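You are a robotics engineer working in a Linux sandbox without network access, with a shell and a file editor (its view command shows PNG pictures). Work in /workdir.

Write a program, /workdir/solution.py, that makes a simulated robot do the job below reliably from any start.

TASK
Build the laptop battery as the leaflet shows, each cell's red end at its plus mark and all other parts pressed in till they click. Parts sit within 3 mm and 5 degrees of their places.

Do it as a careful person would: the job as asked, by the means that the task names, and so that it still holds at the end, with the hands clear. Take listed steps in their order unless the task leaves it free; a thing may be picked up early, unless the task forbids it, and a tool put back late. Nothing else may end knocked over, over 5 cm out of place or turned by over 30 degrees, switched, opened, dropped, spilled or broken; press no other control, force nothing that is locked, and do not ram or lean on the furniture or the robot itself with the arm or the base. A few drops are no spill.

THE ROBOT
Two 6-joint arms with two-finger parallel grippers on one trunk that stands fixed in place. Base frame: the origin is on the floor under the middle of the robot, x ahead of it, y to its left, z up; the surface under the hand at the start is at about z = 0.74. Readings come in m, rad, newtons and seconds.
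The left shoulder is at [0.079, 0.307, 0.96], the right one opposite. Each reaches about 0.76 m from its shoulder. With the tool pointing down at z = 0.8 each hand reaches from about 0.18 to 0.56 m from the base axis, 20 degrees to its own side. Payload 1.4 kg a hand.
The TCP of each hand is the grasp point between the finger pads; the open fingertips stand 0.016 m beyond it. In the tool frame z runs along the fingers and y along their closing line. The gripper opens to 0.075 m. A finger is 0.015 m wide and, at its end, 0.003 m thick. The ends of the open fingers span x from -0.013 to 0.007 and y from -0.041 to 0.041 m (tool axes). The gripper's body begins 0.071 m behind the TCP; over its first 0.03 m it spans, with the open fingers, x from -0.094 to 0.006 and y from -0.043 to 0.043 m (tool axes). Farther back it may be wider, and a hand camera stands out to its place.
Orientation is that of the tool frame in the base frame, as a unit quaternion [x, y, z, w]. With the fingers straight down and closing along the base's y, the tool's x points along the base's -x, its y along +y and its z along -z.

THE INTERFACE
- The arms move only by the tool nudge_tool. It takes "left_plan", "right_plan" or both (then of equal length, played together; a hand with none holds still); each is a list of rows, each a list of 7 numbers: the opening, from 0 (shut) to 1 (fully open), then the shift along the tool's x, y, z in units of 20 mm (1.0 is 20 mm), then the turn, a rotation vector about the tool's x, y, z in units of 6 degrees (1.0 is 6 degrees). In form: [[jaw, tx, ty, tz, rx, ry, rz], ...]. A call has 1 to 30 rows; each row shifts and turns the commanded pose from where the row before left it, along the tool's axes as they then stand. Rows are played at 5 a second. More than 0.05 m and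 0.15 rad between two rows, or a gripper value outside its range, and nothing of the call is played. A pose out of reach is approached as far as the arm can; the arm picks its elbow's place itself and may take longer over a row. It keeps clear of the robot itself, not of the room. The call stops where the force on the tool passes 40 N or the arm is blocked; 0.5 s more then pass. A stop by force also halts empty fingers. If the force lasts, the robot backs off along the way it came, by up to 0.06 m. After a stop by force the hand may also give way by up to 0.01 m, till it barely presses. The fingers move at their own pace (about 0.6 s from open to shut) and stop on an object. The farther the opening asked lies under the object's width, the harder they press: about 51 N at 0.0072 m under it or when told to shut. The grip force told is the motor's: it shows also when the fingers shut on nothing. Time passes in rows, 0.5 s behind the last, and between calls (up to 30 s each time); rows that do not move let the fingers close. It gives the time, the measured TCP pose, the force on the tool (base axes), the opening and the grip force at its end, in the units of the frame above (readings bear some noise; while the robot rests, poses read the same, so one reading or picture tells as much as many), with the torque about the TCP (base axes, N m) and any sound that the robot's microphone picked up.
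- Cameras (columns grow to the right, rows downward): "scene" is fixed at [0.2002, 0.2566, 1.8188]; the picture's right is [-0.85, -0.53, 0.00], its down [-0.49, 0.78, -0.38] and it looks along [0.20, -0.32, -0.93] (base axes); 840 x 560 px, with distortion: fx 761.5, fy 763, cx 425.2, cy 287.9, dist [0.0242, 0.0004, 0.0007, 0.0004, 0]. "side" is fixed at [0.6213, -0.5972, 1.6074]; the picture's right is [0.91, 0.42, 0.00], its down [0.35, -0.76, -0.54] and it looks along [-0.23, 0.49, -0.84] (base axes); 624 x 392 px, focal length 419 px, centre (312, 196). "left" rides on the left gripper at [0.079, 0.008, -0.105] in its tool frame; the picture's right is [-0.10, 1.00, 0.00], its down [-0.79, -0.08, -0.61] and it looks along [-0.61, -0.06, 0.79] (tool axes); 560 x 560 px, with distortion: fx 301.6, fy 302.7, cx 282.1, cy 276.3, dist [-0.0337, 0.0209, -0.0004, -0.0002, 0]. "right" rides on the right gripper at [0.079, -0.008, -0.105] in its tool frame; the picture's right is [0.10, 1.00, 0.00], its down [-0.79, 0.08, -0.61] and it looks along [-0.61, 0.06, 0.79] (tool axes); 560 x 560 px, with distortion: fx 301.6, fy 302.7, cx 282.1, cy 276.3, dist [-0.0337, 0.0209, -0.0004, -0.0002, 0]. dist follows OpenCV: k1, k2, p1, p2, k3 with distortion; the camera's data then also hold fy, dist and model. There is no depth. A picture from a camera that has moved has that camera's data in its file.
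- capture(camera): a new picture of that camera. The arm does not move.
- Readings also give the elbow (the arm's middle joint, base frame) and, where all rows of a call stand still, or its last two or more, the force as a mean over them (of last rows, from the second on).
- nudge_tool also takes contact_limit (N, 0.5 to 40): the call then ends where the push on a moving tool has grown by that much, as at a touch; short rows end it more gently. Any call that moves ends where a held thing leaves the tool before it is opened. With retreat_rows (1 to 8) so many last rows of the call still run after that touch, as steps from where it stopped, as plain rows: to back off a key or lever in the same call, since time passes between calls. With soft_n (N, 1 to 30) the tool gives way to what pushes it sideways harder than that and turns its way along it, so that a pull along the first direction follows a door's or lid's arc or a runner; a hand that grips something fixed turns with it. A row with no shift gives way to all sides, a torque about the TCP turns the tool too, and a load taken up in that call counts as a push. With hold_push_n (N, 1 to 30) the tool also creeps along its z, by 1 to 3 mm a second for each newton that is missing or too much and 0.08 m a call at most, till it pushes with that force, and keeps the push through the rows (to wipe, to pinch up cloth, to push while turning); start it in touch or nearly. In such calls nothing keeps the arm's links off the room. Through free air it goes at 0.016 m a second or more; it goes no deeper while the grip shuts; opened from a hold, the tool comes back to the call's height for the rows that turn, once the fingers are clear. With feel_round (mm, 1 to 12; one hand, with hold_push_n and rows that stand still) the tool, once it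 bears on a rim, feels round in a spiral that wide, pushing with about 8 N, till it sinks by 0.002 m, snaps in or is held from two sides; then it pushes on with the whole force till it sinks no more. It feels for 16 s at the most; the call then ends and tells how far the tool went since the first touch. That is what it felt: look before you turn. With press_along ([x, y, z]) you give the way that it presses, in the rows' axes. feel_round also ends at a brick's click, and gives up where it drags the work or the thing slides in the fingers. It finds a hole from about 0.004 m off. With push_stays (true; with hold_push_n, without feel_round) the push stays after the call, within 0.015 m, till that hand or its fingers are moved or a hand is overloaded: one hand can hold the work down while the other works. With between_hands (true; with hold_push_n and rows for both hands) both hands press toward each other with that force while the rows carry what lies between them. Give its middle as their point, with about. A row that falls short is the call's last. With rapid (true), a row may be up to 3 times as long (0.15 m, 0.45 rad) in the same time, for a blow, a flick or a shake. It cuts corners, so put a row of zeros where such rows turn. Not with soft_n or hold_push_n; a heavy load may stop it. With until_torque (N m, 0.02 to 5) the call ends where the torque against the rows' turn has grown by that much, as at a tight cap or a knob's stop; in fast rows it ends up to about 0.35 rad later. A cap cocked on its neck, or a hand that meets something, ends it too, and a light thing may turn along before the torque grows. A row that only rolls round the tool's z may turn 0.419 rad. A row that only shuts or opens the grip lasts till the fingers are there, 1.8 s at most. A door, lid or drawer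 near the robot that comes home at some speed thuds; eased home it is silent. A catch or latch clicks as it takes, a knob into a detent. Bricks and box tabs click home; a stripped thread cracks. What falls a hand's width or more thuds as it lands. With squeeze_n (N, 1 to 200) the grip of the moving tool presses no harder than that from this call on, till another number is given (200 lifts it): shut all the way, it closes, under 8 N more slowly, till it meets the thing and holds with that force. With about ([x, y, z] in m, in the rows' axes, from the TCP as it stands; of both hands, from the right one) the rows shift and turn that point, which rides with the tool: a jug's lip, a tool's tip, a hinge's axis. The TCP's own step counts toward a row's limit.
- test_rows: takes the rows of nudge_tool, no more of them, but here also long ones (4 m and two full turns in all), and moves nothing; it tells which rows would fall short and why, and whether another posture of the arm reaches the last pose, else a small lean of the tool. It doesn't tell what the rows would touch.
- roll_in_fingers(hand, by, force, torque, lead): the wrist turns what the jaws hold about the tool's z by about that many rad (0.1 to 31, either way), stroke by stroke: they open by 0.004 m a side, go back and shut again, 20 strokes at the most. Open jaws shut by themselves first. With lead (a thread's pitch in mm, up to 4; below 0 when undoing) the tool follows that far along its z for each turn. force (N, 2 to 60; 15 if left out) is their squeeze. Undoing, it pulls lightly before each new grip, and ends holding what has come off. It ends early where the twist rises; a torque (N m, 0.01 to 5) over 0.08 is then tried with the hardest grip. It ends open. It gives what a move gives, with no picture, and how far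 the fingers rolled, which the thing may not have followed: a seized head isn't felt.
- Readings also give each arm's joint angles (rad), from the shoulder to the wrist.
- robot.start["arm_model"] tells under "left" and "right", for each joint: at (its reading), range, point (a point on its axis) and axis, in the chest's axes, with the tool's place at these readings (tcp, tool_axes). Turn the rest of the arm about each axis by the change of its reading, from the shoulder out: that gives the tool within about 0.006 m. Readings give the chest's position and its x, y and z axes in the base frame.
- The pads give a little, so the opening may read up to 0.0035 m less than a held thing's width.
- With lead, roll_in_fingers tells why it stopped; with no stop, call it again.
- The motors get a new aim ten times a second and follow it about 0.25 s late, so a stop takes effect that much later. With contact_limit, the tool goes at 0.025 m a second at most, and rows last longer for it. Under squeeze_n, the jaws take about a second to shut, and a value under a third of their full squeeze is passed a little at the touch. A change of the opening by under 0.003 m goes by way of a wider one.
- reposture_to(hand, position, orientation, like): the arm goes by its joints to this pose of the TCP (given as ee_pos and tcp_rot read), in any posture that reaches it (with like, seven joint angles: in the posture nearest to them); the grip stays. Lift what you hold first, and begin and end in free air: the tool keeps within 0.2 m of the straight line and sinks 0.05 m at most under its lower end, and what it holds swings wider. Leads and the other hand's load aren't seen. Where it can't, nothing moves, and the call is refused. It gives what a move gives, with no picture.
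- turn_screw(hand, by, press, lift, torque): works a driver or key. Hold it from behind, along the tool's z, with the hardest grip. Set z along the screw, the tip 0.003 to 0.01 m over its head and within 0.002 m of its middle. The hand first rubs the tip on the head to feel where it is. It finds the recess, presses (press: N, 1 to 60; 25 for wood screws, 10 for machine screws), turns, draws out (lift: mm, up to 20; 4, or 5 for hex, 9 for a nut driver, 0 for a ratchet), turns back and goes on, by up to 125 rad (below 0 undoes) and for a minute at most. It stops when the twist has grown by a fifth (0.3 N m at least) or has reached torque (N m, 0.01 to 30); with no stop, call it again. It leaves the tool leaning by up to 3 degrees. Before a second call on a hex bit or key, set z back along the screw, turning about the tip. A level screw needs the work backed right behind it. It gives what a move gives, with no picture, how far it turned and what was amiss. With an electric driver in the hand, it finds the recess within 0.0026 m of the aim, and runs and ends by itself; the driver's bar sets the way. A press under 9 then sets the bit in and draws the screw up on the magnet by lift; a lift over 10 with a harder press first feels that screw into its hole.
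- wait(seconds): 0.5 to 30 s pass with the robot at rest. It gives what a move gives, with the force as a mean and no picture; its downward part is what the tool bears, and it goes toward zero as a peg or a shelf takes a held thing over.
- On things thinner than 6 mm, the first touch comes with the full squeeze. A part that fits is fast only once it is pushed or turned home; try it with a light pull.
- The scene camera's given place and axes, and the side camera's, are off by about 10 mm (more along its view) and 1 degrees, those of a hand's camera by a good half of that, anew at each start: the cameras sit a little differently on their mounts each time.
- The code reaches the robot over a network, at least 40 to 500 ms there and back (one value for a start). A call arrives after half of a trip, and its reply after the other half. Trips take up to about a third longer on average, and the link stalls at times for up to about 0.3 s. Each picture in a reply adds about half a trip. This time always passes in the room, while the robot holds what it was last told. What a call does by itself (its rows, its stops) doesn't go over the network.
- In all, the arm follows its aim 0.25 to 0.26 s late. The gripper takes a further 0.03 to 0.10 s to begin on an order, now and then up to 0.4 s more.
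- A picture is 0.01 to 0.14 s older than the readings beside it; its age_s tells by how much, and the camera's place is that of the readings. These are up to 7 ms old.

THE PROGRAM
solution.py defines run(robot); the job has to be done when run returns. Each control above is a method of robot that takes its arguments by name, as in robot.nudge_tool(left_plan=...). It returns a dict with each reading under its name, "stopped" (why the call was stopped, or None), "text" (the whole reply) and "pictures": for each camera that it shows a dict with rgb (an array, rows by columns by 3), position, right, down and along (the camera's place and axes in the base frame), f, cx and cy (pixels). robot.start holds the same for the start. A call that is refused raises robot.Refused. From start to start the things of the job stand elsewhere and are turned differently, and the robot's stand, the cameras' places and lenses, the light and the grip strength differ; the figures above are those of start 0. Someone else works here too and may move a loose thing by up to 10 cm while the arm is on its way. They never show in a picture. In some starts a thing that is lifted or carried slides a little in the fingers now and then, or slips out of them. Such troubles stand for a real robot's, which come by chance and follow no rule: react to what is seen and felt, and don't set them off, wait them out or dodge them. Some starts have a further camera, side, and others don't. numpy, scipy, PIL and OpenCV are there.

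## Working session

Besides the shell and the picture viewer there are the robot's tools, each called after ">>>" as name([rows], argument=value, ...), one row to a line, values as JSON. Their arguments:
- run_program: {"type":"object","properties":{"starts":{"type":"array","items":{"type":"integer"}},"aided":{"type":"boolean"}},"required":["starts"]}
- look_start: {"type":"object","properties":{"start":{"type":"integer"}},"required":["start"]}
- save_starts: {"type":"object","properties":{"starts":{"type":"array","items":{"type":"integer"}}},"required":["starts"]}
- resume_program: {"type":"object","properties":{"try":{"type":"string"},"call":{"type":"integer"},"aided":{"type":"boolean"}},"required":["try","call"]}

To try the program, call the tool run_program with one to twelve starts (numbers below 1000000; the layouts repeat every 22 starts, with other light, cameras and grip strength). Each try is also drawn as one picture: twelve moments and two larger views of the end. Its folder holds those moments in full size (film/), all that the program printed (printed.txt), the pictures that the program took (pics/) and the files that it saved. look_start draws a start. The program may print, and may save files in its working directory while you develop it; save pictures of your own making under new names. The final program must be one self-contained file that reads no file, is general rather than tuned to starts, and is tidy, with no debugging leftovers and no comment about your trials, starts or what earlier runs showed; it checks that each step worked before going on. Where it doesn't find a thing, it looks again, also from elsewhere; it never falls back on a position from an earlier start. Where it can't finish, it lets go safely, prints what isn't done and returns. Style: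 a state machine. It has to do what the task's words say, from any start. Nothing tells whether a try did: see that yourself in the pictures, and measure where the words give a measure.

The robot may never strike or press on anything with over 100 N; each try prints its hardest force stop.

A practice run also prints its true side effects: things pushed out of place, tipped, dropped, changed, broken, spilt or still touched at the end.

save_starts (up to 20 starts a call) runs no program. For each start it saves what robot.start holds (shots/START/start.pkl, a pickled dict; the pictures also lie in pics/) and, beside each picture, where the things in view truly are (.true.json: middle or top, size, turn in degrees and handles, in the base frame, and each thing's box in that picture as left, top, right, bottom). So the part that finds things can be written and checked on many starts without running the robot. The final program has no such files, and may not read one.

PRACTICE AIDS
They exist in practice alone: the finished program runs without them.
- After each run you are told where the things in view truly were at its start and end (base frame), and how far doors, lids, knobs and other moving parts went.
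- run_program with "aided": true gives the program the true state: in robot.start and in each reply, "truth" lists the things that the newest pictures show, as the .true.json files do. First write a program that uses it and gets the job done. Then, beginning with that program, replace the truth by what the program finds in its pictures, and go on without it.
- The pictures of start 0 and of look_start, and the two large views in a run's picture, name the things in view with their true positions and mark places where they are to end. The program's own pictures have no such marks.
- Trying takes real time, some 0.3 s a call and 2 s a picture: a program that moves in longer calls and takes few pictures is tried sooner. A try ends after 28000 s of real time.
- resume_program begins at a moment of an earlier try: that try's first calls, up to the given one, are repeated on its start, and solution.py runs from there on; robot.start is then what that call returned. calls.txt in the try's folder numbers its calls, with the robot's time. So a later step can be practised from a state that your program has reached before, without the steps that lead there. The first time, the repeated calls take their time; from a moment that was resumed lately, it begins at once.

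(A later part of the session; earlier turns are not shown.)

```bash
cd /workdir && wc -l src/*.py && cat opts.txt && cat src/m_job.py | head -420
```

```text
   200 src/a_base.py
    70 src/b_cam.py
   211 src/c_track.py
    82 src/d_grip.py
   102 src/e_parts.py
   271 src/f_see.py
    76 src/f_table.py
   150 src/g_cal.py
   257 src/h_arm.py
   205 src/k_plan.py
   716 src/m_job.py
  2340 total
dict(truth=1,views=1,time=5000)


# ---------------------------------------------------------------- the job

class GiveUp(Exception):
    """The job cannot be finished."""


HERE = np.eye(4)
SIDES = {"left": 1, "right": -1}
DRILL = (((-0.04, 0.06, 0.15), 0, 0), ((-0.01, 0.08, 0.08), -90, 0), ((0.0, 0.0, 0.06), -40, 10),
         ((0.0, 0.05, 0.06), 0, 20), ((0.0, 0.10, 0.07), 45, 0), ((0.0, 0.03, 0.06), -90, 20))
SWEEP = ([(x, 0.1) for x in (-0.15, 0.0, 0.13, 0.25)] + [(x, 0.3) for x in (0.25, 0.13, 0.0, -0.15)]
         + [(x, 0.46) for x in (-0.13, 0.0, 0.13)])
FINE = np.r_[0.5 * MM, 0.5 * MM, 1.2 * MM, 0.7 * DEGREE, 0.7 * DEGREE, 0.3 * DEGREE]
COARSE = FINE * [2.5, 2.5, 1, 2, 2, 4]
SURE, SLIDE = 0.25, 2 * MM


def proud(kind, offset):
    """How far the highest end of a part stands over its seat, from its pose relative to the seat."""
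    return offset[2, 3] + abs(offset[2, :2]) @ kind.size[:2] / 2


def misfit(kind, offset):
    """How far the ends of a part lie beside or over their places, from its pose relative to the seat."""
    ends = np.outer((-0.5, 0.5), kind.size * [1, 0, 0])
    return np.linalg.norm(np.maximum(apply(offset, ends) - ends, [-1, -1, 0]), axis=1).max()


class Workplace:
    """The arms, what is known of the things before them, and the skills that the states are made of."""

    def __init__(self, robot):
        self.robot, self.estimate, self.ear = robot, Estimate(), Ear()
        self.arms = [Arm(robot, hand, self.estimate, self.ear) for hand in ("left", "right")]
        self.estimate.share([arm.calibration.span for arm in self.arms], doubt(40, 40, 8, 0.3, 0.3, 5))
        self.jig, self.tray, self.mark = (Mark(self.estimate) for _ in range(3))
        self.table, self.loose, self.fitted = None, [], []
        self.pick, self.hold, self.mistaken, self.failures, self.demand = None, None, [], [], 1.0

    # ------------------------------------------------------------ what stands where

    def built(self, frame=HERE):
        return [(TRAY, frame)] + [(seat.kind.shape, frame @ seat.pose) for seat in self.fitted]

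    def bodies(self, but=None):
        loose = [(part.kind.shape, part.pose) for part in self.loose if part is not but]
        return self.built(self.tray.pose) + [(JIG, self.jig.pose)] + loose

    def around(self, but=None):
        return Surroundings(self.table, self.bodies(but), self.failures)

    def held_pose(self):
        return self.arm.pose @ inv(self.hold)

    def holding(self):
        width = self.pick.width
        return max(0.4 * width, width - 4.5 * MM) < self.arm.opening < width + 2 * MM

    # ------------------------------------------------------------ moving about

    def use(self, arm):
        """Work with this arm from now on, the other one parked."""
        if arm is not self.arm:
            self.park()
            self.arm = arm

    def park(self):
        side = SIDES[self.arm.hand]
        self.travel(pose(pointing(side * 35), (0.24, side * 0.43, TABLE_Z + 0.23)))

    def travel(self, goal):
        """Go to a pose by the lowest way that clears all things."""
        arm, start = self.arm, self.arm.pose
        points = finger_points(max(arm.opening, arm.jaw * FULL_OPENING))
        if self.hold is not None:
            points = np.vstack([points, apply(inv(self.hold), self.pick.part.kind.shape.corners)])
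        ways = []
        for height in (0.055, 0.08, 0.11, 0.15) if self.table else (0.15,):
            ends = [arm.within_reach(shifted(T, UP * max(TABLE_Z + height - apply(T, points)[:, 2].min(), 0))) for T in (start, goal)]
            first, last = arm.kin.solve(arm.calibration.as_read(np.array(ends)))
            way = np.array([arm.calibration.true_pose(first + s * (last - first), 0 * first) for s in np.linspace(0, 1, 25)])
            cost = 100 * height + 1000 * max(-arm.room(way).min(), 0)
            if self.table:
                lowest = placed(way, points)[..., 2].min() - TABLE_Z
                cost += self.around().cost(way, points, 0.015).max() + 2000 * max(0.045 - lowest, 0)
            ways.append((cost, ends))
        up, over = min(ways, key=lambda way: way[0])[1]
        if gap(start, up)[0] > 4 * MM:
            arm.line(up, 0.02)
        if gap(over, goal)[0] > 4 * MM:
            arm.swing(over)
            arm.line(goal, 0.02)
        else:
            arm.swing(goal)

    def rise(self, height):
        self.arm.line(self.arm.within_reach(shifted(self.arm.pose, UP * height)))

    def vantage(self, arm, point, height, turn=0.0, ahead=1.0):
        """A pose from which the camera sees a point of the table from that height, as steeply as it can."""
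        roll, pitch = choices(np.arange(-90, 91, 15.0), np.arange(-20, 41, 5.0))
        R = pointing(np.angle(complex(*(point - arm.kin.base)[:2]), deg=True) + roll, pitch)
        sight = R @ arm.mount[:3, :3] @ [0.0, -0.35, 1.0]
        poses = pose(R, point + sight * height / sight[:, 2:] - R @ arm.mount[:3, 3])
        cost = abs(pitch + 10) + 0.2 * abs(roll - turn) + 1e3 * (arm.room(poses) < 0.1) + 1e3 * (poses[:, 0, 3] > ahead)
        if self.table:
            cost += 40 * self.around().cost(poses, finger_points(FULL_OPENING), 0.02)
        return poses[cost.argmin()] if cost.min() < 1e3 else None

    # ------------------------------------------------------------ looking

    def look(self, others=()):
        """A picture by the working hand, which also brings the tray's place and the calibration up to date."""
        view, others = self.arm.look(), list(others)
        if self.hold is not None:
            others.append((self.pick.part.kind.shape, self.held_pose()))
        self.estimate.observe(self.arm, view, self.tray, self.built(), [(JIG, self.jig.pose)] + others, 0, 0.45)
        self.estimate.observe(self.arm, view, self.jig, [(JIG, HERE)], self.built(self.tray.pose) + others, 0, 0.45)
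        say("  look", untwist(inv(self.jig.pose) @ self.tray.pose)[[0, 1, 5]] * [1e3, 1e3, 57.3], view=view)
        return view

    def look_at(self, point, height, turn):
        """A picture of a point of the table by the handier arm, or None if it cannot take one."""
        arm = min(self.arms, key=lambda arm: np.linalg.norm((point - arm.kin.base)[:2]) + 0.1 * (arm is not self.arm))
        T = self.vantage(arm, np.r_[point[:2], TABLE_Z], height, turn)
        if T is None:
            return None
        self.use(arm)
        arm.jaw = 1.0
        self.travel(T)
        return self.look()

    def stray(self, kind):
        """The pose of a part of that kind that lies on the tray besides the fitted ones, or None."""
        points = apply(self.tray.pose, np.outer((0.09, 0.03, -0.03, -0.09), (0, SIDES[self.arm.hand], 0)))
        views = [self.look_at(point, 0.19, 0) for point in points]
        sure, T = find_stray(kind, [view for view in views if view], self.tray.pose, self.bodies())
        say("  stray", sure, *([] if T is None else [untwist(inv(self.tray.pose) @ T) * ([1e3] * 3 + [57.3] * 3)]), shown=[] if T is None else [(kind.shape, T)])
        return T if sure > SURE * self.demand else None

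    def lock_on(self, guess, first):
        """Find the tray with the working hand's camera, from several places if need be."""
        arm = self.arm
        views = [View(self.robot.start["pictures"][arm.hand])]
        for turn, x, y, height in ((0, 0, 0, 0.3), (-25, 0, 0.05, 0.36), (25, 0.1, 0, 0.4), (0, -0.1, 0.1, 0.4), (0, 0, -0.1, 0.4)):
            T = self.vantage(arm, guess + (x, SIDES[arm.hand] * y, 0), height, turn)
            if T is None:
                continue
            self.travel(T)
            view = arm.look()
            views.append(view)
            arm.mount, share = fit_mount(views, arm.told_mount, arm.opening)
            view.T, view.hidden = arm.pose @ arm.mount, gripper_mask(view, arm.mount, arm.opening)
            if share < 0.5 or len(views) < 3:
                continue
            T, share = find_tray(view, 3.0)
            say("  tray", arm.hand, share, T[:3, 3], yaw_of(T))
            if share > 0.55 and (first or gap(T, self.jig.pose)[0] < 0.1 and gap(T, self.jig.pose)[1] < 0.5):
                if first:
                    self.jig.put(pose(rot_z(yaw_of(T)), (*T[:2, 3], TABLE_Z + TRAY_FLOOR)), 0, 0)
                    self.tray.put(self.jig.pose, 0.5 * MM, 0.2 * DEGREE)
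                self.estimate.take(arm, self.jig, inv(arm.pose) @ T, np.linalg.inv(doubt(2, 2, 2, 0.7, 0.7, 0.7)))
                return
        raise GiveUp("the tray is not in sight")

    def calibrate(self):
        """Look at the tray from many postures, so as to learn the arm's faults and the camera's colours."""
        arm, side, balances = self.arm, SIDES[self.arm.hand], []
        for (x, y, z), yaw, pitch in DRILL:
            T = arm.within_reach(pose(pointing(side * yaw, pitch), np.r_[self.jig.pose[:2, 3], TABLE_Z] + (x, side * y, z)))
            if arm.room(T) > 0.04:
                arm.swing(T)
                balances.append(colour_balance(self.look(), self.jig.pose))
        arm.balance = np.nanmedian(balances, 0)

    def spot_parts(self, kind, views, count, rests):
        """Add up to so many parts of a kind, resting in one of these ways, that the views show and that are not yet known."""
        table, parts, least = self.table, [], SURE * self.demand
        known = [part for part in self.loose if part.kind is kind or kind is not CELL] + self.mistaken
        unlikely = (table.jig if kind.directed else table.bulky) | (table.heights > 0.03)
        for barred, demand in ((unlikely, least), (table.jig | ~unlikely | ~table.grown(table.mat, 0.025), 2 * SURE)):

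            def allowed(places):
                return ~table.at(barred | table.beyond, places) & ~covered(known + parts, places, 5 * MM)

            found = [(sure * (0.55 if kind.pale and table.at(table.grown(table.racks, 0.004), T[:3, 3]) else 1), T)
                     for rest in rests for sure, T in find_parts(kind, views, count, allowed, rest)]
            found.sort(key=lambda fit: -fit[0])
            say("  found", kind.name, *[np.r_[sure, T[:2, 3], T[2, 2]] for sure, T in found[:count + 2]])
            parts += [Part(kind, table.resting(kind, T), doubtful=sure < 2 * least) for sure, T in found[:count - len(parts)] if sure > demand]
            if len(parts) == count or kind.pale and self.demand == 1:
                break
        self.loose += parts
        return parts

    def locate(self, reach=0.0):
        """Measure where the part to be picked lies; false if it is not there. With a reach, it is sought and judged anew."""
        arm, part = self.arm, self.pick.part
        kind, view = part.kind, self.look([(part.kind.shape, part.pose)])
        others, T = self.bodies(part), self.mark.pose
        sure, seen = fit_part(view, kind, T, others)
        if reach and sure < 0.7:
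            for rest in kind.rests if sure < 0.5 else kind.rests[1:]:
                U = self.table.resting(kind, self.mark.pose @ pose(rest)) if rest is not kind.rests[0] else self.mark.pose
                fit = fit_part(view, kind, match_part(view, kind, U, reach, np.arange(-24, 25, 8)), others)
                if U[2, 2] > -0.5 and fit[0] > sure + 0.15 * (rest is not kind.rests[0]):
                    (sure, seen), T = fit, U
        say("  locate", sure, untwist(inv(self.mark.pose) @ seen) * ([1e3] * 3 + [57.3] * 3), shown=[(kind.shape, seen)])
        if reach and sure < (1.6 if kind is PAD else 1 if part.doubtful or kind.pale else 0.6) * SURE * self.demand:
            return False
        if sure > SURE / 2 and (gap(seen, self.mark.pose)[0] > 4 * MM or gap(seen, self.mark.pose)[1] > 5 * DEGREE):
            turn = rotvec(seen[:3, :3] @ T[:3, :3].T)[2]
            self.mark.put(pose(rot_z(turn) @ T[:3, :3], view.on_plane(view.project(seen[:3, 3]), T[2, 3])), 4 * MM, 5 * DEGREE)
        in_tool = inv(arm.pose) @ self.mark.pose
        ray = unit(in_tool[:3, 3] - arm.mount[:3, 3])
        noise = carry(in_tool) @ doubt(0.1, 0.1, 0.1, 0.5, 0.5, 0.5) @ carry(in_tool).T
        noise[:3, :3] += np.outer(ray, ray) * (8 * MM) ** 2
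        share = self.estimate.observe(arm, view, self.mark, [(kind.shape, HERE)], others, noise, 0.4)
        say("  share", share)
        part.pose = self.mark.pose
        return sure > SURE / 2 or share > 0.6

    def watch_hold(self):
        """Look at the held part and note where it sits in the fingers; gives how far it has slid along their pads.

        The depth and tilt of a small part do not show from here, so they stay as they were when it was gripped.
        A cell that sinks out of the fingers seems to slide one way, so that way counts for more."""
        view, kind, P = self.look(), self.pick.part.kind, self.held_pose()
        view.T = self.arm.pose @ self.arm.mount
        across = self.arm.pose[:3, 1]
        up = P[:3, abs(P[2, :3]).argmax()] if kind is not CELL else np.cross(P[:3, 0], across)
        frame = pose(np.c_[unit(np.cross(across, up)), across, unit(np.cross(np.cross(across, up), across))], P[:3, 3])
        rest = (0.4, 2, 1, 1.5, 0.4) if kind is LID else (0.3, 0.02, 0.1, 0.05, 0.3)
        fits = [fit_motion(view, [(kind.shape, P)], self.bodies(), frame, doubt(size, *rest), reaches)
                for size, reaches in ((0.7, [2, 2]), (3, [10, 4, 2]))]
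        M, share, _ = fits[int(fits[1][2][0, 0] > 1.6 * fits[0][2][0, 0])]
        say("  hold", share, untwist(inv(frame) @ M @ frame) * ([1e3] * 3 + [57.3] * 3), [round(f[2][0, 0] * 1e-6) for f in fits], shown=[(kind.shape, M @ P)])
        if share < 0.12:
            return np.inf
        self.hold = inv(M @ P) @ self.arm.pose
        shift = (inv(frame) @ M @ frame)[0, 3]
        return 0.0 if kind is LID else max(shift, -1.7 * shift) if kind is CELL else abs(shift)

    def inspect(self, seat):
        """How sure a new picture makes it that the seat's part is there, and its pose relative to the seat."""
        view = self.look([(seat.kind.shape, self.tray.pose @ seat.pose)])
        T = self.tray.pose @ seat.pose
        sure, seen = fit_part(view, seat.kind, T, self.bodies())
        say("  inspect", sure, untwist(inv(T) @ seen) * ([1e3] * 3 + [57.3] * 3), shown=[(seat.kind.shape, seen)])
        return sure, inv(T) @ seen

    # ------------------------------------------------------------ touching

    def lower(self, goal, height):
        """Bring the held part down to that height over the goal, if nothing stops it; gives the height reached."""
        self.arm.line(shifted(goal @ self.hold, UP * height), 0.003, push=(0, 0, 0))
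        say("  lowered", goal=goal)
        return self.held_pose()[2, 3] - goal[2, 3]

    def sinks(self, goal):
        """Whether the held part, going down from where it is, passes the rim and gets to where it is let go."""
        kind = self.pick.part.kind
        for height in sorted({max(kind.rim - 5.5 * MM, kind.drop), kind.drop}, reverse=True):
            nearer = shifted(goal, (self.held_pose() - goal)[:3, 3] * [0.5, 0.5, 0])
            caught = self.lower(nearer, height) > min(height + 2.7 * MM, kind.rim - 1.5 * MM)
            if caught or self.unclicked() < 0:
                return self.unclicked() < 0
        return True

    def rub(self, goal, ways):
        """Slide the held part along the rim under a light weight, in each of some ways; true when it sinks in."""
        arm, landed, force = self.arm, self.held_pose()[2, 3], 0.7
        for way in ways:
            for _ in range(5):
                offset = (self.held_pose() - goal)[:3, 3] @ way
                if offset > 1.7 * MM:
                    break
                aim = shifted(goal, way * (offset + MM) + UP * (landed - MM - goal[2, 3])) @ self.hold
                arm.play(arm.joints([blend(arm.pose, aim, s) for s in (0.5, 1)]), [way * force * s - 2.5 * UP for s in (0.7, 1)])
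                say("  rub", way * force, goal=goal)
                if self.unclicked() < 0 or self.held_pose()[2, 3] < landed - 1.8 * MM:
                    return self.unclicked() < 0 or self.sinks(goal)
                force += 0.4
            force = max(0.7, force - 0.8)
        return False

    def let_go(self, slack, height):
        """Open the fingers and draw them off."""
        self.hold = None
        self.arm.set_opening(self.pick.width + slack)
        say("  opened")
        self.rise(height)

    def stand_over(self, seat, alongs, height, opening, turns=(0, 180)):
        """Bring the handier arm over a seat; gives the pose at which the fingertips are that high over its middle."""
        along, turn, pitch = choices(alongs, turns, np.arange(-36, 37, 6))
        frame = self.tray.pose @ seat.pose
        R = pointing(yaw_of(frame) / DEGREE + turn, pitch)
        poses = pose(R, apply(frame, np.c_[along, 0 * along, height + 0 * along])) @ pose(None, -fingertip(R))
        cost = 0.25 * abs(pitch) + 100 * abs(along) + self.around().cost(shifted(poses, UP * 3 * MM), finger_points(opening), 1.5 * MM)
        change = 14 * np.minimum(np.linalg.norm(R - self.arm.pose[:3, :3], axis=(1, 2)), 1)
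        costs = np.array([cost + reach_cost(arm, poses, shifted(poses, UP * 0.04)) + (change if arm is self.arm else 20) for arm in self.arms])
        if not np.isfinite(costs.min()):
            raise Jolt("out of reach")
        hand, best = np.unravel_index(costs.argmin(), costs.shape)
        in_tray = inv(self.tray.pose) @ poses[best]
        self.use(self.arms[hand])
        self.arm.jaw = opening / FULL_OPENING
        over = pose(poses[best, :3, :3], (*poses[best, :2, 3], max(poses[best, 2, 3], frame[2, 3]) + 0.028))
        if gap(self.arm.pose, over)[0] > 0.025 or gap(self.arm.pose, over)[1] > 0.15:
            self.travel(over)
            self.look([] if seat in self.fitted else [(seat.kind.shape, frame)])
        return self.tray.pose @ in_tray

    def tap(self, seat, along, forces):
        """Press on the seat's part with the shut fingertips, harder and harder till it clicks; gives how high it stands."""
        fast = self.ear.fast
        T = self.stand_over(seat, [along], seat.kind.size[2] / 2, 0.0, range(0, 360, 30 if seat.kind is LID else 180))
        arm, tip = self.arm, fingertip(T)
        arm.line(shifted(T, UP * (min(seat.kind.rim, 8 * MM) + 4 * MM)))
        if arm.opening > 2 * MM:
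            arm.set_opening(0)
        arm.line(shifted(T, UP * 5 * MM), 0.004, push=(0, 0, 0))
        if np.linalg.norm((apply(arm.pose, tip) - apply(T, tip))[:2]) > 1.5 * MM:
            arm.settle(shifted(T, UP * 6 * MM), COARSE * [1, 1, 2, 1, 1, 1], tip, 2)
        arm.line(T, 0.003, push=-UP)
        for force in forces:
            arm.play(arm.joints([T]) * 2, [-UP * force] * 2)
            say("  tap", force, (apply(arm.pose, tip) - apply(T, tip)) * 1e3)
            if self.ear.fast > fast:
                break
        height = (apply(arm.pose, tip) - apply(T, tip))[2]
        arm.play(arm.joints([T]) * 2, [-UP * force / 2, 0 * UP])
        self.tray.loosen(0.7 * MM, 0.3 * DEGREE)
        self.rise(0.02)
        say("  tapped")
        return height

    def square(self, seat):
        """Pinch the lid and the tray under it together: their sides come flush, and the lid drops over the parts."""
        T = self.stand_over(seat, (0, -0.025, 0.025, -0.05, 0.05), 3.5 * MM - seat.pose[2, 3], 0.072)
        self.arm.line(T, 0.006)
        self.arm.settle(T, COARSE, tries=2)
        self.arm.set_opening(0, 6)
        say("  pinched", self.arm.opening)
        self.arm.set_opening(0.072)
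        self.tray.loosen(1.5 * MM, 0.6 * DEGREE)
        self.rise(0.04)

    def unclicked(self):
        """How many of the fitted parts have popped loose, going by the sounds."""
        return sum(seat.kind is not CELL for seat in self.fitted) - self.ear.fast

    def press_again(self, last, spare=0):
        """Press on the fitted parts, those nearest to a seat first, till as many have clicked as should, and some to spare."""
        kinds = [seat.kind for seat in self.fitted]
        open_to_view = self.fitted[kinds.index(LID) if LID in kinds else 0:]
        near = sorted((seat for seat in open_to_view if seat.kind is not CELL), key=last.distance)
        for seat, force in [(seat, force) for force in (7, 9, 9) for seat in near]:
            for _ in range(3):
                pops = self.ear.pops
                if self.unclicked() + spare > 0:
                    say("  again", seat.kind.name, seat.pose[1, 3] * 1e3)
                    self.tap(seat, 0, [force])
                if self.ear.pops == pops:
                    break


class Job(Workplace):
    """The state machine. Each state is a method that returns the next state, or None at the end."""

    def __init__(self, robot):
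        super().__init__(robot)
        self.seats, self.way, self.lost_at = list(LEAFLET), None, None
        self.tries = self.attempts = self.jolts = self.pops = self.bias = 0

    def run(self, state):
        while state:
            say("STATE", state.__name__, job=self)
            try:
                state = state()
            except GiveUp as reason:
                print(f"Giving up: {reason}.")
                state = self.abandon
            except (Jolt, self.robot.Refused, ValueError) as trouble:
                say("  JOLT", repr(trouble), trouble=trouble)
                state = self.recover

    def survey(self):
        """Find the tray, calibrate each arm on it and look over the table."""
        T, share = find_tray(View(self.robot.start["pictures"]["scene"]), 0.7)
        guess, views = np.r_[T[:2, 3] if share > 0.55 else (0.42, 0.0), TABLE_Z], []
        for first, arm in zip((True, False), self.arms[::-1]):
            self.use(arm)
            self.lock_on(guess, first)
            self.calibrate()
            guess = np.r_[self.jig.pose[:2, 3], TABLE_Z]
            for x, y in SWEEP:
                T = self.vantage(arm, guess + (x, SIDES[arm.hand] * y, 0), 0.28 if y < 0.4 else 0.32, ahead=guess[0] + 0.14)
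                if T is not None:
                    self.travel(T)
                    views.append(self.look())
        say("  views", views=views)
        self.table = Table(views, self.jig.pose)
        kinds = [seat.kind for seat in self.seats]
        self.table.racks &= ~covered(self.spot_parts(LID, views, 1, LID.rests), self.table.grid, 5 * MM)
        for kind in dict.fromkeys(kind for kind in kinds if kind is not LID):
            self.spot_parts(kind, views, kinds.count(kind), kind.rests[:1])
        self.table.carve(views, [(part.kind.shape, part.pose) for part in self.loose])
        return self.choose

    def choose(self):
        """Pick the part, the arm and the grip for the next seat."""
        if self.unclicked() > 0 and not any(part.askew for part in self.loose):
            return self.mend
        if not self.seats:
            return self.finish
```

```bash
cd /workdir && sed -n 420,720p src/m_job.py
```

```text
            return self.finish
        seat, self.tries, self.pick, self.lost_at = self.seats[0], self.tries + 1, None, None
        if self.tries > 20:
            raise GiveUp(f"the {seat.kind.name} would not go in")
        bound = 300.0
        for part in [part for part in self.loose if part.askew] or self.loose:
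            for arm in sorted(self.arms, key=lambda arm: arm is not self.arm) if part.kind is seat.kind else ():
                change = 3 * (arm is not self.arm)
                pick = Pick(arm, part, seat, self.tray.pose, self.around(part), bound - change)
                if pick.cost < bound - change:
                    self.pick, bound = pick, pick.cost + change
        say("  pick", pick=self.pick)
        return self.approach if self.pick else self.search

    def sweep(self, points):
        """Look at points of the table in turn, till a new part of the kind that is needed shows; true if one does."""
        kind, views = self.seats[0].kind, []
        for number, point in enumerate(points):
            view = self.look_at(point, 0.27, 40 * (-1) ** (number + self.tries))
            if view:
                views = views[-3:] + [view.without([(part.kind.shape, part.pose) for part in self.loose if part.kind is kind])]
                if number and self.spot_parts(kind, views, 1, kind.rests):
                    return True
        return False

    def search(self):
        """Look for a part of the kind that is needed, round the place where one was lost."""
        if self.lost_at is not None and self.sweep([self.lost_at] * 2):
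            return self.choose
        return self.search_tray

    def search_tray(self):
        """Look whether such a part has fallen on the tray, or into one of its seats."""
        kind = self.seats[0].kind
        T = self.stray(kind)
        if T is None:
            return self.search_table
        self.tries += 1
        for seat, way in [(seat, way) for seat in self.seats if seat.kind is kind and self.tries < 12 for way in seat.ways]:
            offset = inv(self.tray.pose @ way) @ T
            if misfit(kind, offset) < 7 * MM and offset[2, 2] > 0.9:
                self.seats.insert(0, self.seats.pop(self.seats.index(seat)))
                self.way = way
                self.stand_over(seat, [0], 0.01, 0.03)
                return self.check
        self.loose.append(Part(kind, T, askew=True))
        return self.choose

    def search_table(self):
        """Look all over the table; if that is in vain, be content with less likeness the next time."""
        middle = self.jig.pose[:3, 3]
        near = middle if self.lost_at is None else self.lost_at
        points = [middle + (x, side * y, 0) for x, y in SWEEP for side in (1, -1) if y < 0.4]
        if not self.sweep(sorted(points, key=lambda point: np.linalg.norm(point - near))):
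            self.mistaken, self.demand, self.tries = [], 0.75 * self.demand, self.tries + 4
        return self.choose

    def lose(self, place):
        """Strike the part that was to be picked off the list, and seek it round that place."""
        self.loose, self.hold, self.lost_at = [part for part in self.loose if part is not self.pick.part], None, place
        return self.search

    def approach(self):
        """Bring the open hand over the part and make sure that it is still there."""
        pick, before = self.pick, self.pick.part.pose
        self.use(pick.arm)
        self.arm.jaw = pick.opening / FULL_OPENING
        self.mark.put(before, 5 * MM, 5 * DEGREE)
        self.travel(backed(before @ pick.grip, 0.05))
        if not self.locate(0.015):
            self.mistaken += [pick.part] if pick.part.kind.pale else []
            self.demand *= 0.85 if pick.part.askew else 1
            return self.lose(before[:3, 3])
        moved, turned = gap(before, pick.part.pose)
        return self.choose if moved > 0.01 or turned > 12 * DEGREE else self.grip

    def grip(self):
        """Lower the fingers round the part, shut them and lift it."""
        arm, pick, part = self.arm, self.pick, self.pick.part
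        clear = (part.kind.size[2] - part.kind.lift + 7 * MM) / -(part.pose @ pick.grip)[2, 2]
        arm.line(backed(part.pose @ pick.grip, clear))
        if not self.locate():
            arm.line(backed(arm.pose, 0.04))
            return self.lose(part.pose[:3, 3])
        goal = shifted(part.pose @ pick.grip, UP * min(part.snags, 2) * 1.5 * MM)
        arm.settle(backed(goal, clear), COARSE, tries=2)
        arm.line(goal, 0.004)
        arm.settle(goal, COARSE, tries=2)
        if gap(arm.pose, goal)[0] > 7 * MM:
            raise Jolt("the fingers do not get round the part")
        arm.relax()
        arm.settle(goal, 2 * COARSE, tries=1)
        arm.set_opening(0, 5)
        arm.set_opening(0)
        say("  gripped", arm.opening, untwist(inv(goal) @ arm.pose) * ([1e3] * 3 + [57.3] * 3))
        return self.lift if self.holding() else self.let_lie

    def lift(self):
        """Try whether what is gripped comes up, and see how it sits in the fingers."""
        arm, pick, part, start = self.arm, self.pick, self.pick.part, self.arm.pose
        arm.line(arm.within_reach(shifted(start, UP * 0.014)), push=(0, 0, 0))
        say("  lifted", (arm.pose - start)[:3, 3] * 1e3, arm.force)
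        if arm.pose[2, 3] < start[2, 3] + 6 * MM:
            arm.line(start, push=(0, 0, 0))
            return self.let_lie
        seen = inv(start) @ part.pose
        across = seen[:3, pick.axis]
        seen = pose(rot(np.cross(across * np.sign(across[1]), (0, 1, 0)))) @ shifted(seen, (0, 0, -0.012))
        self.hold = inv(shifted(seen, (0, -seen[1, 3], 0.011 if part.kind is CELL else 0.012)))
        self.loose.remove(part)
        self.rise(0.016)
        slid = self.watch_hold()
        return self.carry if pick.direct and not part.askew and slid < 1.75 * SLIDE else self.set_down

    def let_lie(self):
        """Open the fingers again, which have shut on nothing or on something that is fast."""
        part = self.pick.part
        snagged, part.snags = self.holding(), part.snags + 1
        self.arm.set_opening(self.pick.opening)
        self.arm.line(backed(self.arm.pose, 0.04))
        self.failures.append(part.pose @ self.pick.grip)
        if snagged and part.snags < 3 - part.doubtful:
            return self.choose
        self.mistaken += [part] if snagged and part.kind.pale else []
        return self.lose(part.pose[:3, 3])

    def carry(self):
        """Take the part over its seat."""
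        seat = self.seats[0]
        costs = seating_costs(self.arm, seat, self.tray.pose, self.hold[None], self.around())[0]
        if costs.min() > 3 * DETOUR:
            return self.set_down
        self.way, self.attempts, self.pops = seat.ways[costs.argmin()] @ pose(None, (self.bias, 0, 0)), 0, self.ear.pops
        self.travel(shifted(self.tray.pose @ self.way @ self.hold, UP * (seat.kind.rim + 0.02)))
        return self.insert if self.watch_hold() < SLIDE else self.set_down

    def insert(self):
        """Aim the part at its seat and let it in; where it catches on the rim, feel for the opening."""
        arm, kind = self.arm, self.seats[0].kind
        self.attempts += 1
        hover = max(kind.rim + 2 * MM, kind.drop)
        arm.line(shifted(self.tray.pose @ self.way @ self.hold, UP * (hover + 5 * MM)), 0.006)
        if self.watch_hold() > SLIDE or self.attempts > 4:
            return self.set_down
        goal = self.tray.pose @ self.way
        arm.line(shifted(goal @ self.hold, UP * (hover + MM)), 0.004)
        arm.settle(shifted(goal @ self.hold, UP * hover), FINE, inv(self.hold)[:3, 3], 3)
        say("  settled", goal=goal)
        self.tray.loosen(1.5 * MM, 0.6 * DEGREE)
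        if kind.drop > kind.rim or self.sinks(goal):
            return self.release
        miss = (inv(goal) @ self.held_pose())[:2, 3]
        along, across = (-np.sign(miss[k] + 1e-9) * goal[:3, k] * [1, 1, 0] for k in (0, 1))
        ways = [across, along, -across, -along] if abs(miss[1]) > 0.4 * abs(miss[0]) else [along, across, -along, -across]
        return self.release if self.rub(goal, ways[:2 * self.attempts]) else self.insert

    def release(self):
        """Let the part go in its seat."""
        kind = self.seats[0].kind
        self.arm.relax()
        height = (self.held_pose() - self.tray.pose @ self.way)[2, 3]
        if kind.drop < kind.rim and height > kind.drop + 3.5 * MM and self.unclicked() >= 0:
            return self.insert
        self.let_go(kind.slack, max(kind.size[2] - kind.lift + 0.014, 0.02))
        return self.check

    def set_down(self):
        """Stand the part on a free spot of the mat, to be gripped anew."""
        arm, part = self.arm, self.pick.part
        spot = free_spot(self.pick, self.hold, self.seats[0], self.arms, self.tray.pose, self.around())
        if spot is None:
            raise GiveUp(f"there is no room to put the {part.kind.name} down")
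        self.travel(shifted(spot @ self.hold, UP * 0.03))
        self.watch_hold()
        arm.line(shifted(spot @ self.hold, UP * 0.008))
        self.lower(spot, -4 * MM)
        arm.relax()
        if self.held_pose()[2, 3] > spot[2, 3] + 3 * MM:
            self.lower(spot, -2 * MM)
        left = self.held_pose()
        self.let_go(0.01, 0.03)
        self.loose.append(Part(part.kind, pose(spot[:3, :3], (*left[:2, 3], spot[2, 3]))))
        return self.choose

    def check(self):
        """See that the part stands in its seat."""
        seat = self.seats[0]
        if seat.kind in (CELL, LID):
            return self.check_cell if seat.kind is CELL else self.check_lid
        sure, offset = self.inspect(seat)
        if self.unclicked() < 0:
            return self.tick_off
        return self.press if sure > SURE / 2 and np.linalg.norm(offset[:2, 3]) < 6 * MM else self.take_back

    def check_cell(self):
        """A cell does not click: in doubt, feel whether it lies as low as it should."""
        seat = self.seats[0]
        sure, offset = self.inspect(seat)
        if sure > 1.4 * SURE and misfit(CELL, offset) < 3 * MM:
            return self.tick_off
        if self.tap(seat, 0, (4, 7)) > 3.5 * MM:
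            return self.take_back
        sure, offset = self.inspect(seat)
        return self.tick_off if sure > SURE / 2 and misfit(CELL, offset) < 4.5 * MM else self.search_tray

    def check_lid(self):
        """Square the lid on the tray; if an end stays up, it is to be put on a little farther that way."""
        seat = self.seats[0]
        self.inspect(seat)
        for _ in range(2):
            self.square(seat)
            offset = self.inspect(seat)[1]
            if proud(LID, offset) < 4 * MM:
                return self.tick_off if self.unclicked() < 0 else self.take_back if self.unclicked() > 0 else self.press
        if abs(offset[2, 0]) * LID.size[0] > 3 * MM:
            self.bias = np.clip(self.bias + 0.6 * MM * np.sign(offset[2, 0]), -1.2 * MM, 1.2 * MM)
        return self.take_back

    def press(self):
        """Press the part in till it clicks."""
        seat, fast = self.seats[0], self.ear.fast
        end = min(max(seat.kind.size[0] / 2 - 0.012, 0), 0.06)
        for along, forces in ((0, (6, 11, 16)), (-end, (8, 16)), (end, (8, 16)), (0, (12, 24))):
            self.tap(seat, along, forces)
            if self.ear.fast > fast or self.unclicked() < 0:
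                return self.tick_off
            self.inspect(seat)
        if self.ear.pops > self.pops and seat.kind is not LID:
            self.press_again(seat, 1)
        return self.tick_off if self.unclicked() < 0 else self.take_back

    def mend(self):
        """Press in again what has popped loose."""
        self.press_again(self.fitted[-1])
        if self.unclicked() > 0:
            print("A part was heard to pop loose, but none clicked when pressed again.")
            self.ear.snaps += self.unclicked()
        return self.choose

    def take_back(self):
        """Count a part that is not home as loose again."""
        kind = self.seats[0].kind
        T = self.stray(kind) if kind is CELL else None
        self.loose.append(Part(kind, shifted(self.tray.pose @ self.way, UP * 3 * MM) if T is None else T, askew=True))
        return self.choose

    def tick_off(self):
        self.fitted.append(self.seats.pop(0))
        self.tries, self.bias, self.failures, self.mistaken, self.demand = 0, 0, [], [], 1.0
        return self.choose

    def recover(self):
        """Go on after a move that was stopped."""
        self.jolts += 1
        if self.jolts > 40 or self.table is None:
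            raise GiveUp("the arm keeps being stopped")
        if self.hold is not None and not self.holding():
            return self.lose(self.arm.pose[:3, 3])
        picking = self.pick and self.pick.part in self.loose
        self.failures += [self.pick.part.pose @ self.pick.grip if picking else self.arm.pose] * 2
        if self.hold is None and self.arm.jaw == 0 and self.arm.opening > 2 * MM:
            self.arm.set_opening(self.arm.opening + 0.01)
        self.rise(0.03)
        return self.choose if self.hold is None else self.set_down

    def abandon(self):
        """Put down what is held, take the hand away and tell what is left to do."""
        print("Not done:", ", ".join(seat.kind.name for seat in self.seats))
        for step in (self.set_down, self.put_on_tray, self.park):
            try:
                if self.hold is not None or step == self.park:
                    step()
            except (GiveUp, Jolt, self.robot.Refused, ValueError) as trouble:
                print(f"While letting go: {trouble}.")
        return None

    def put_on_tray(self):
        """With no room elsewhere, lay the held part on the tray over its seat."""
        goal = self.tray.pose @ self.seats[0].pose
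        goal = pose(self.held_pose()[:3, :3], goal[:3, 3])
        self.travel(shifted(goal @ self.hold, UP * 0.04))
        self.lower(goal, self.seats[0].kind.rim)
        self.let_go(0.01, 0.04)

    def finish(self):
        self.park()
        print("The battery is built.")
        return None


def say(*words, **more):
    pass


def run(robot):
    job = Job(robot)
    job.run(job.survey)
```

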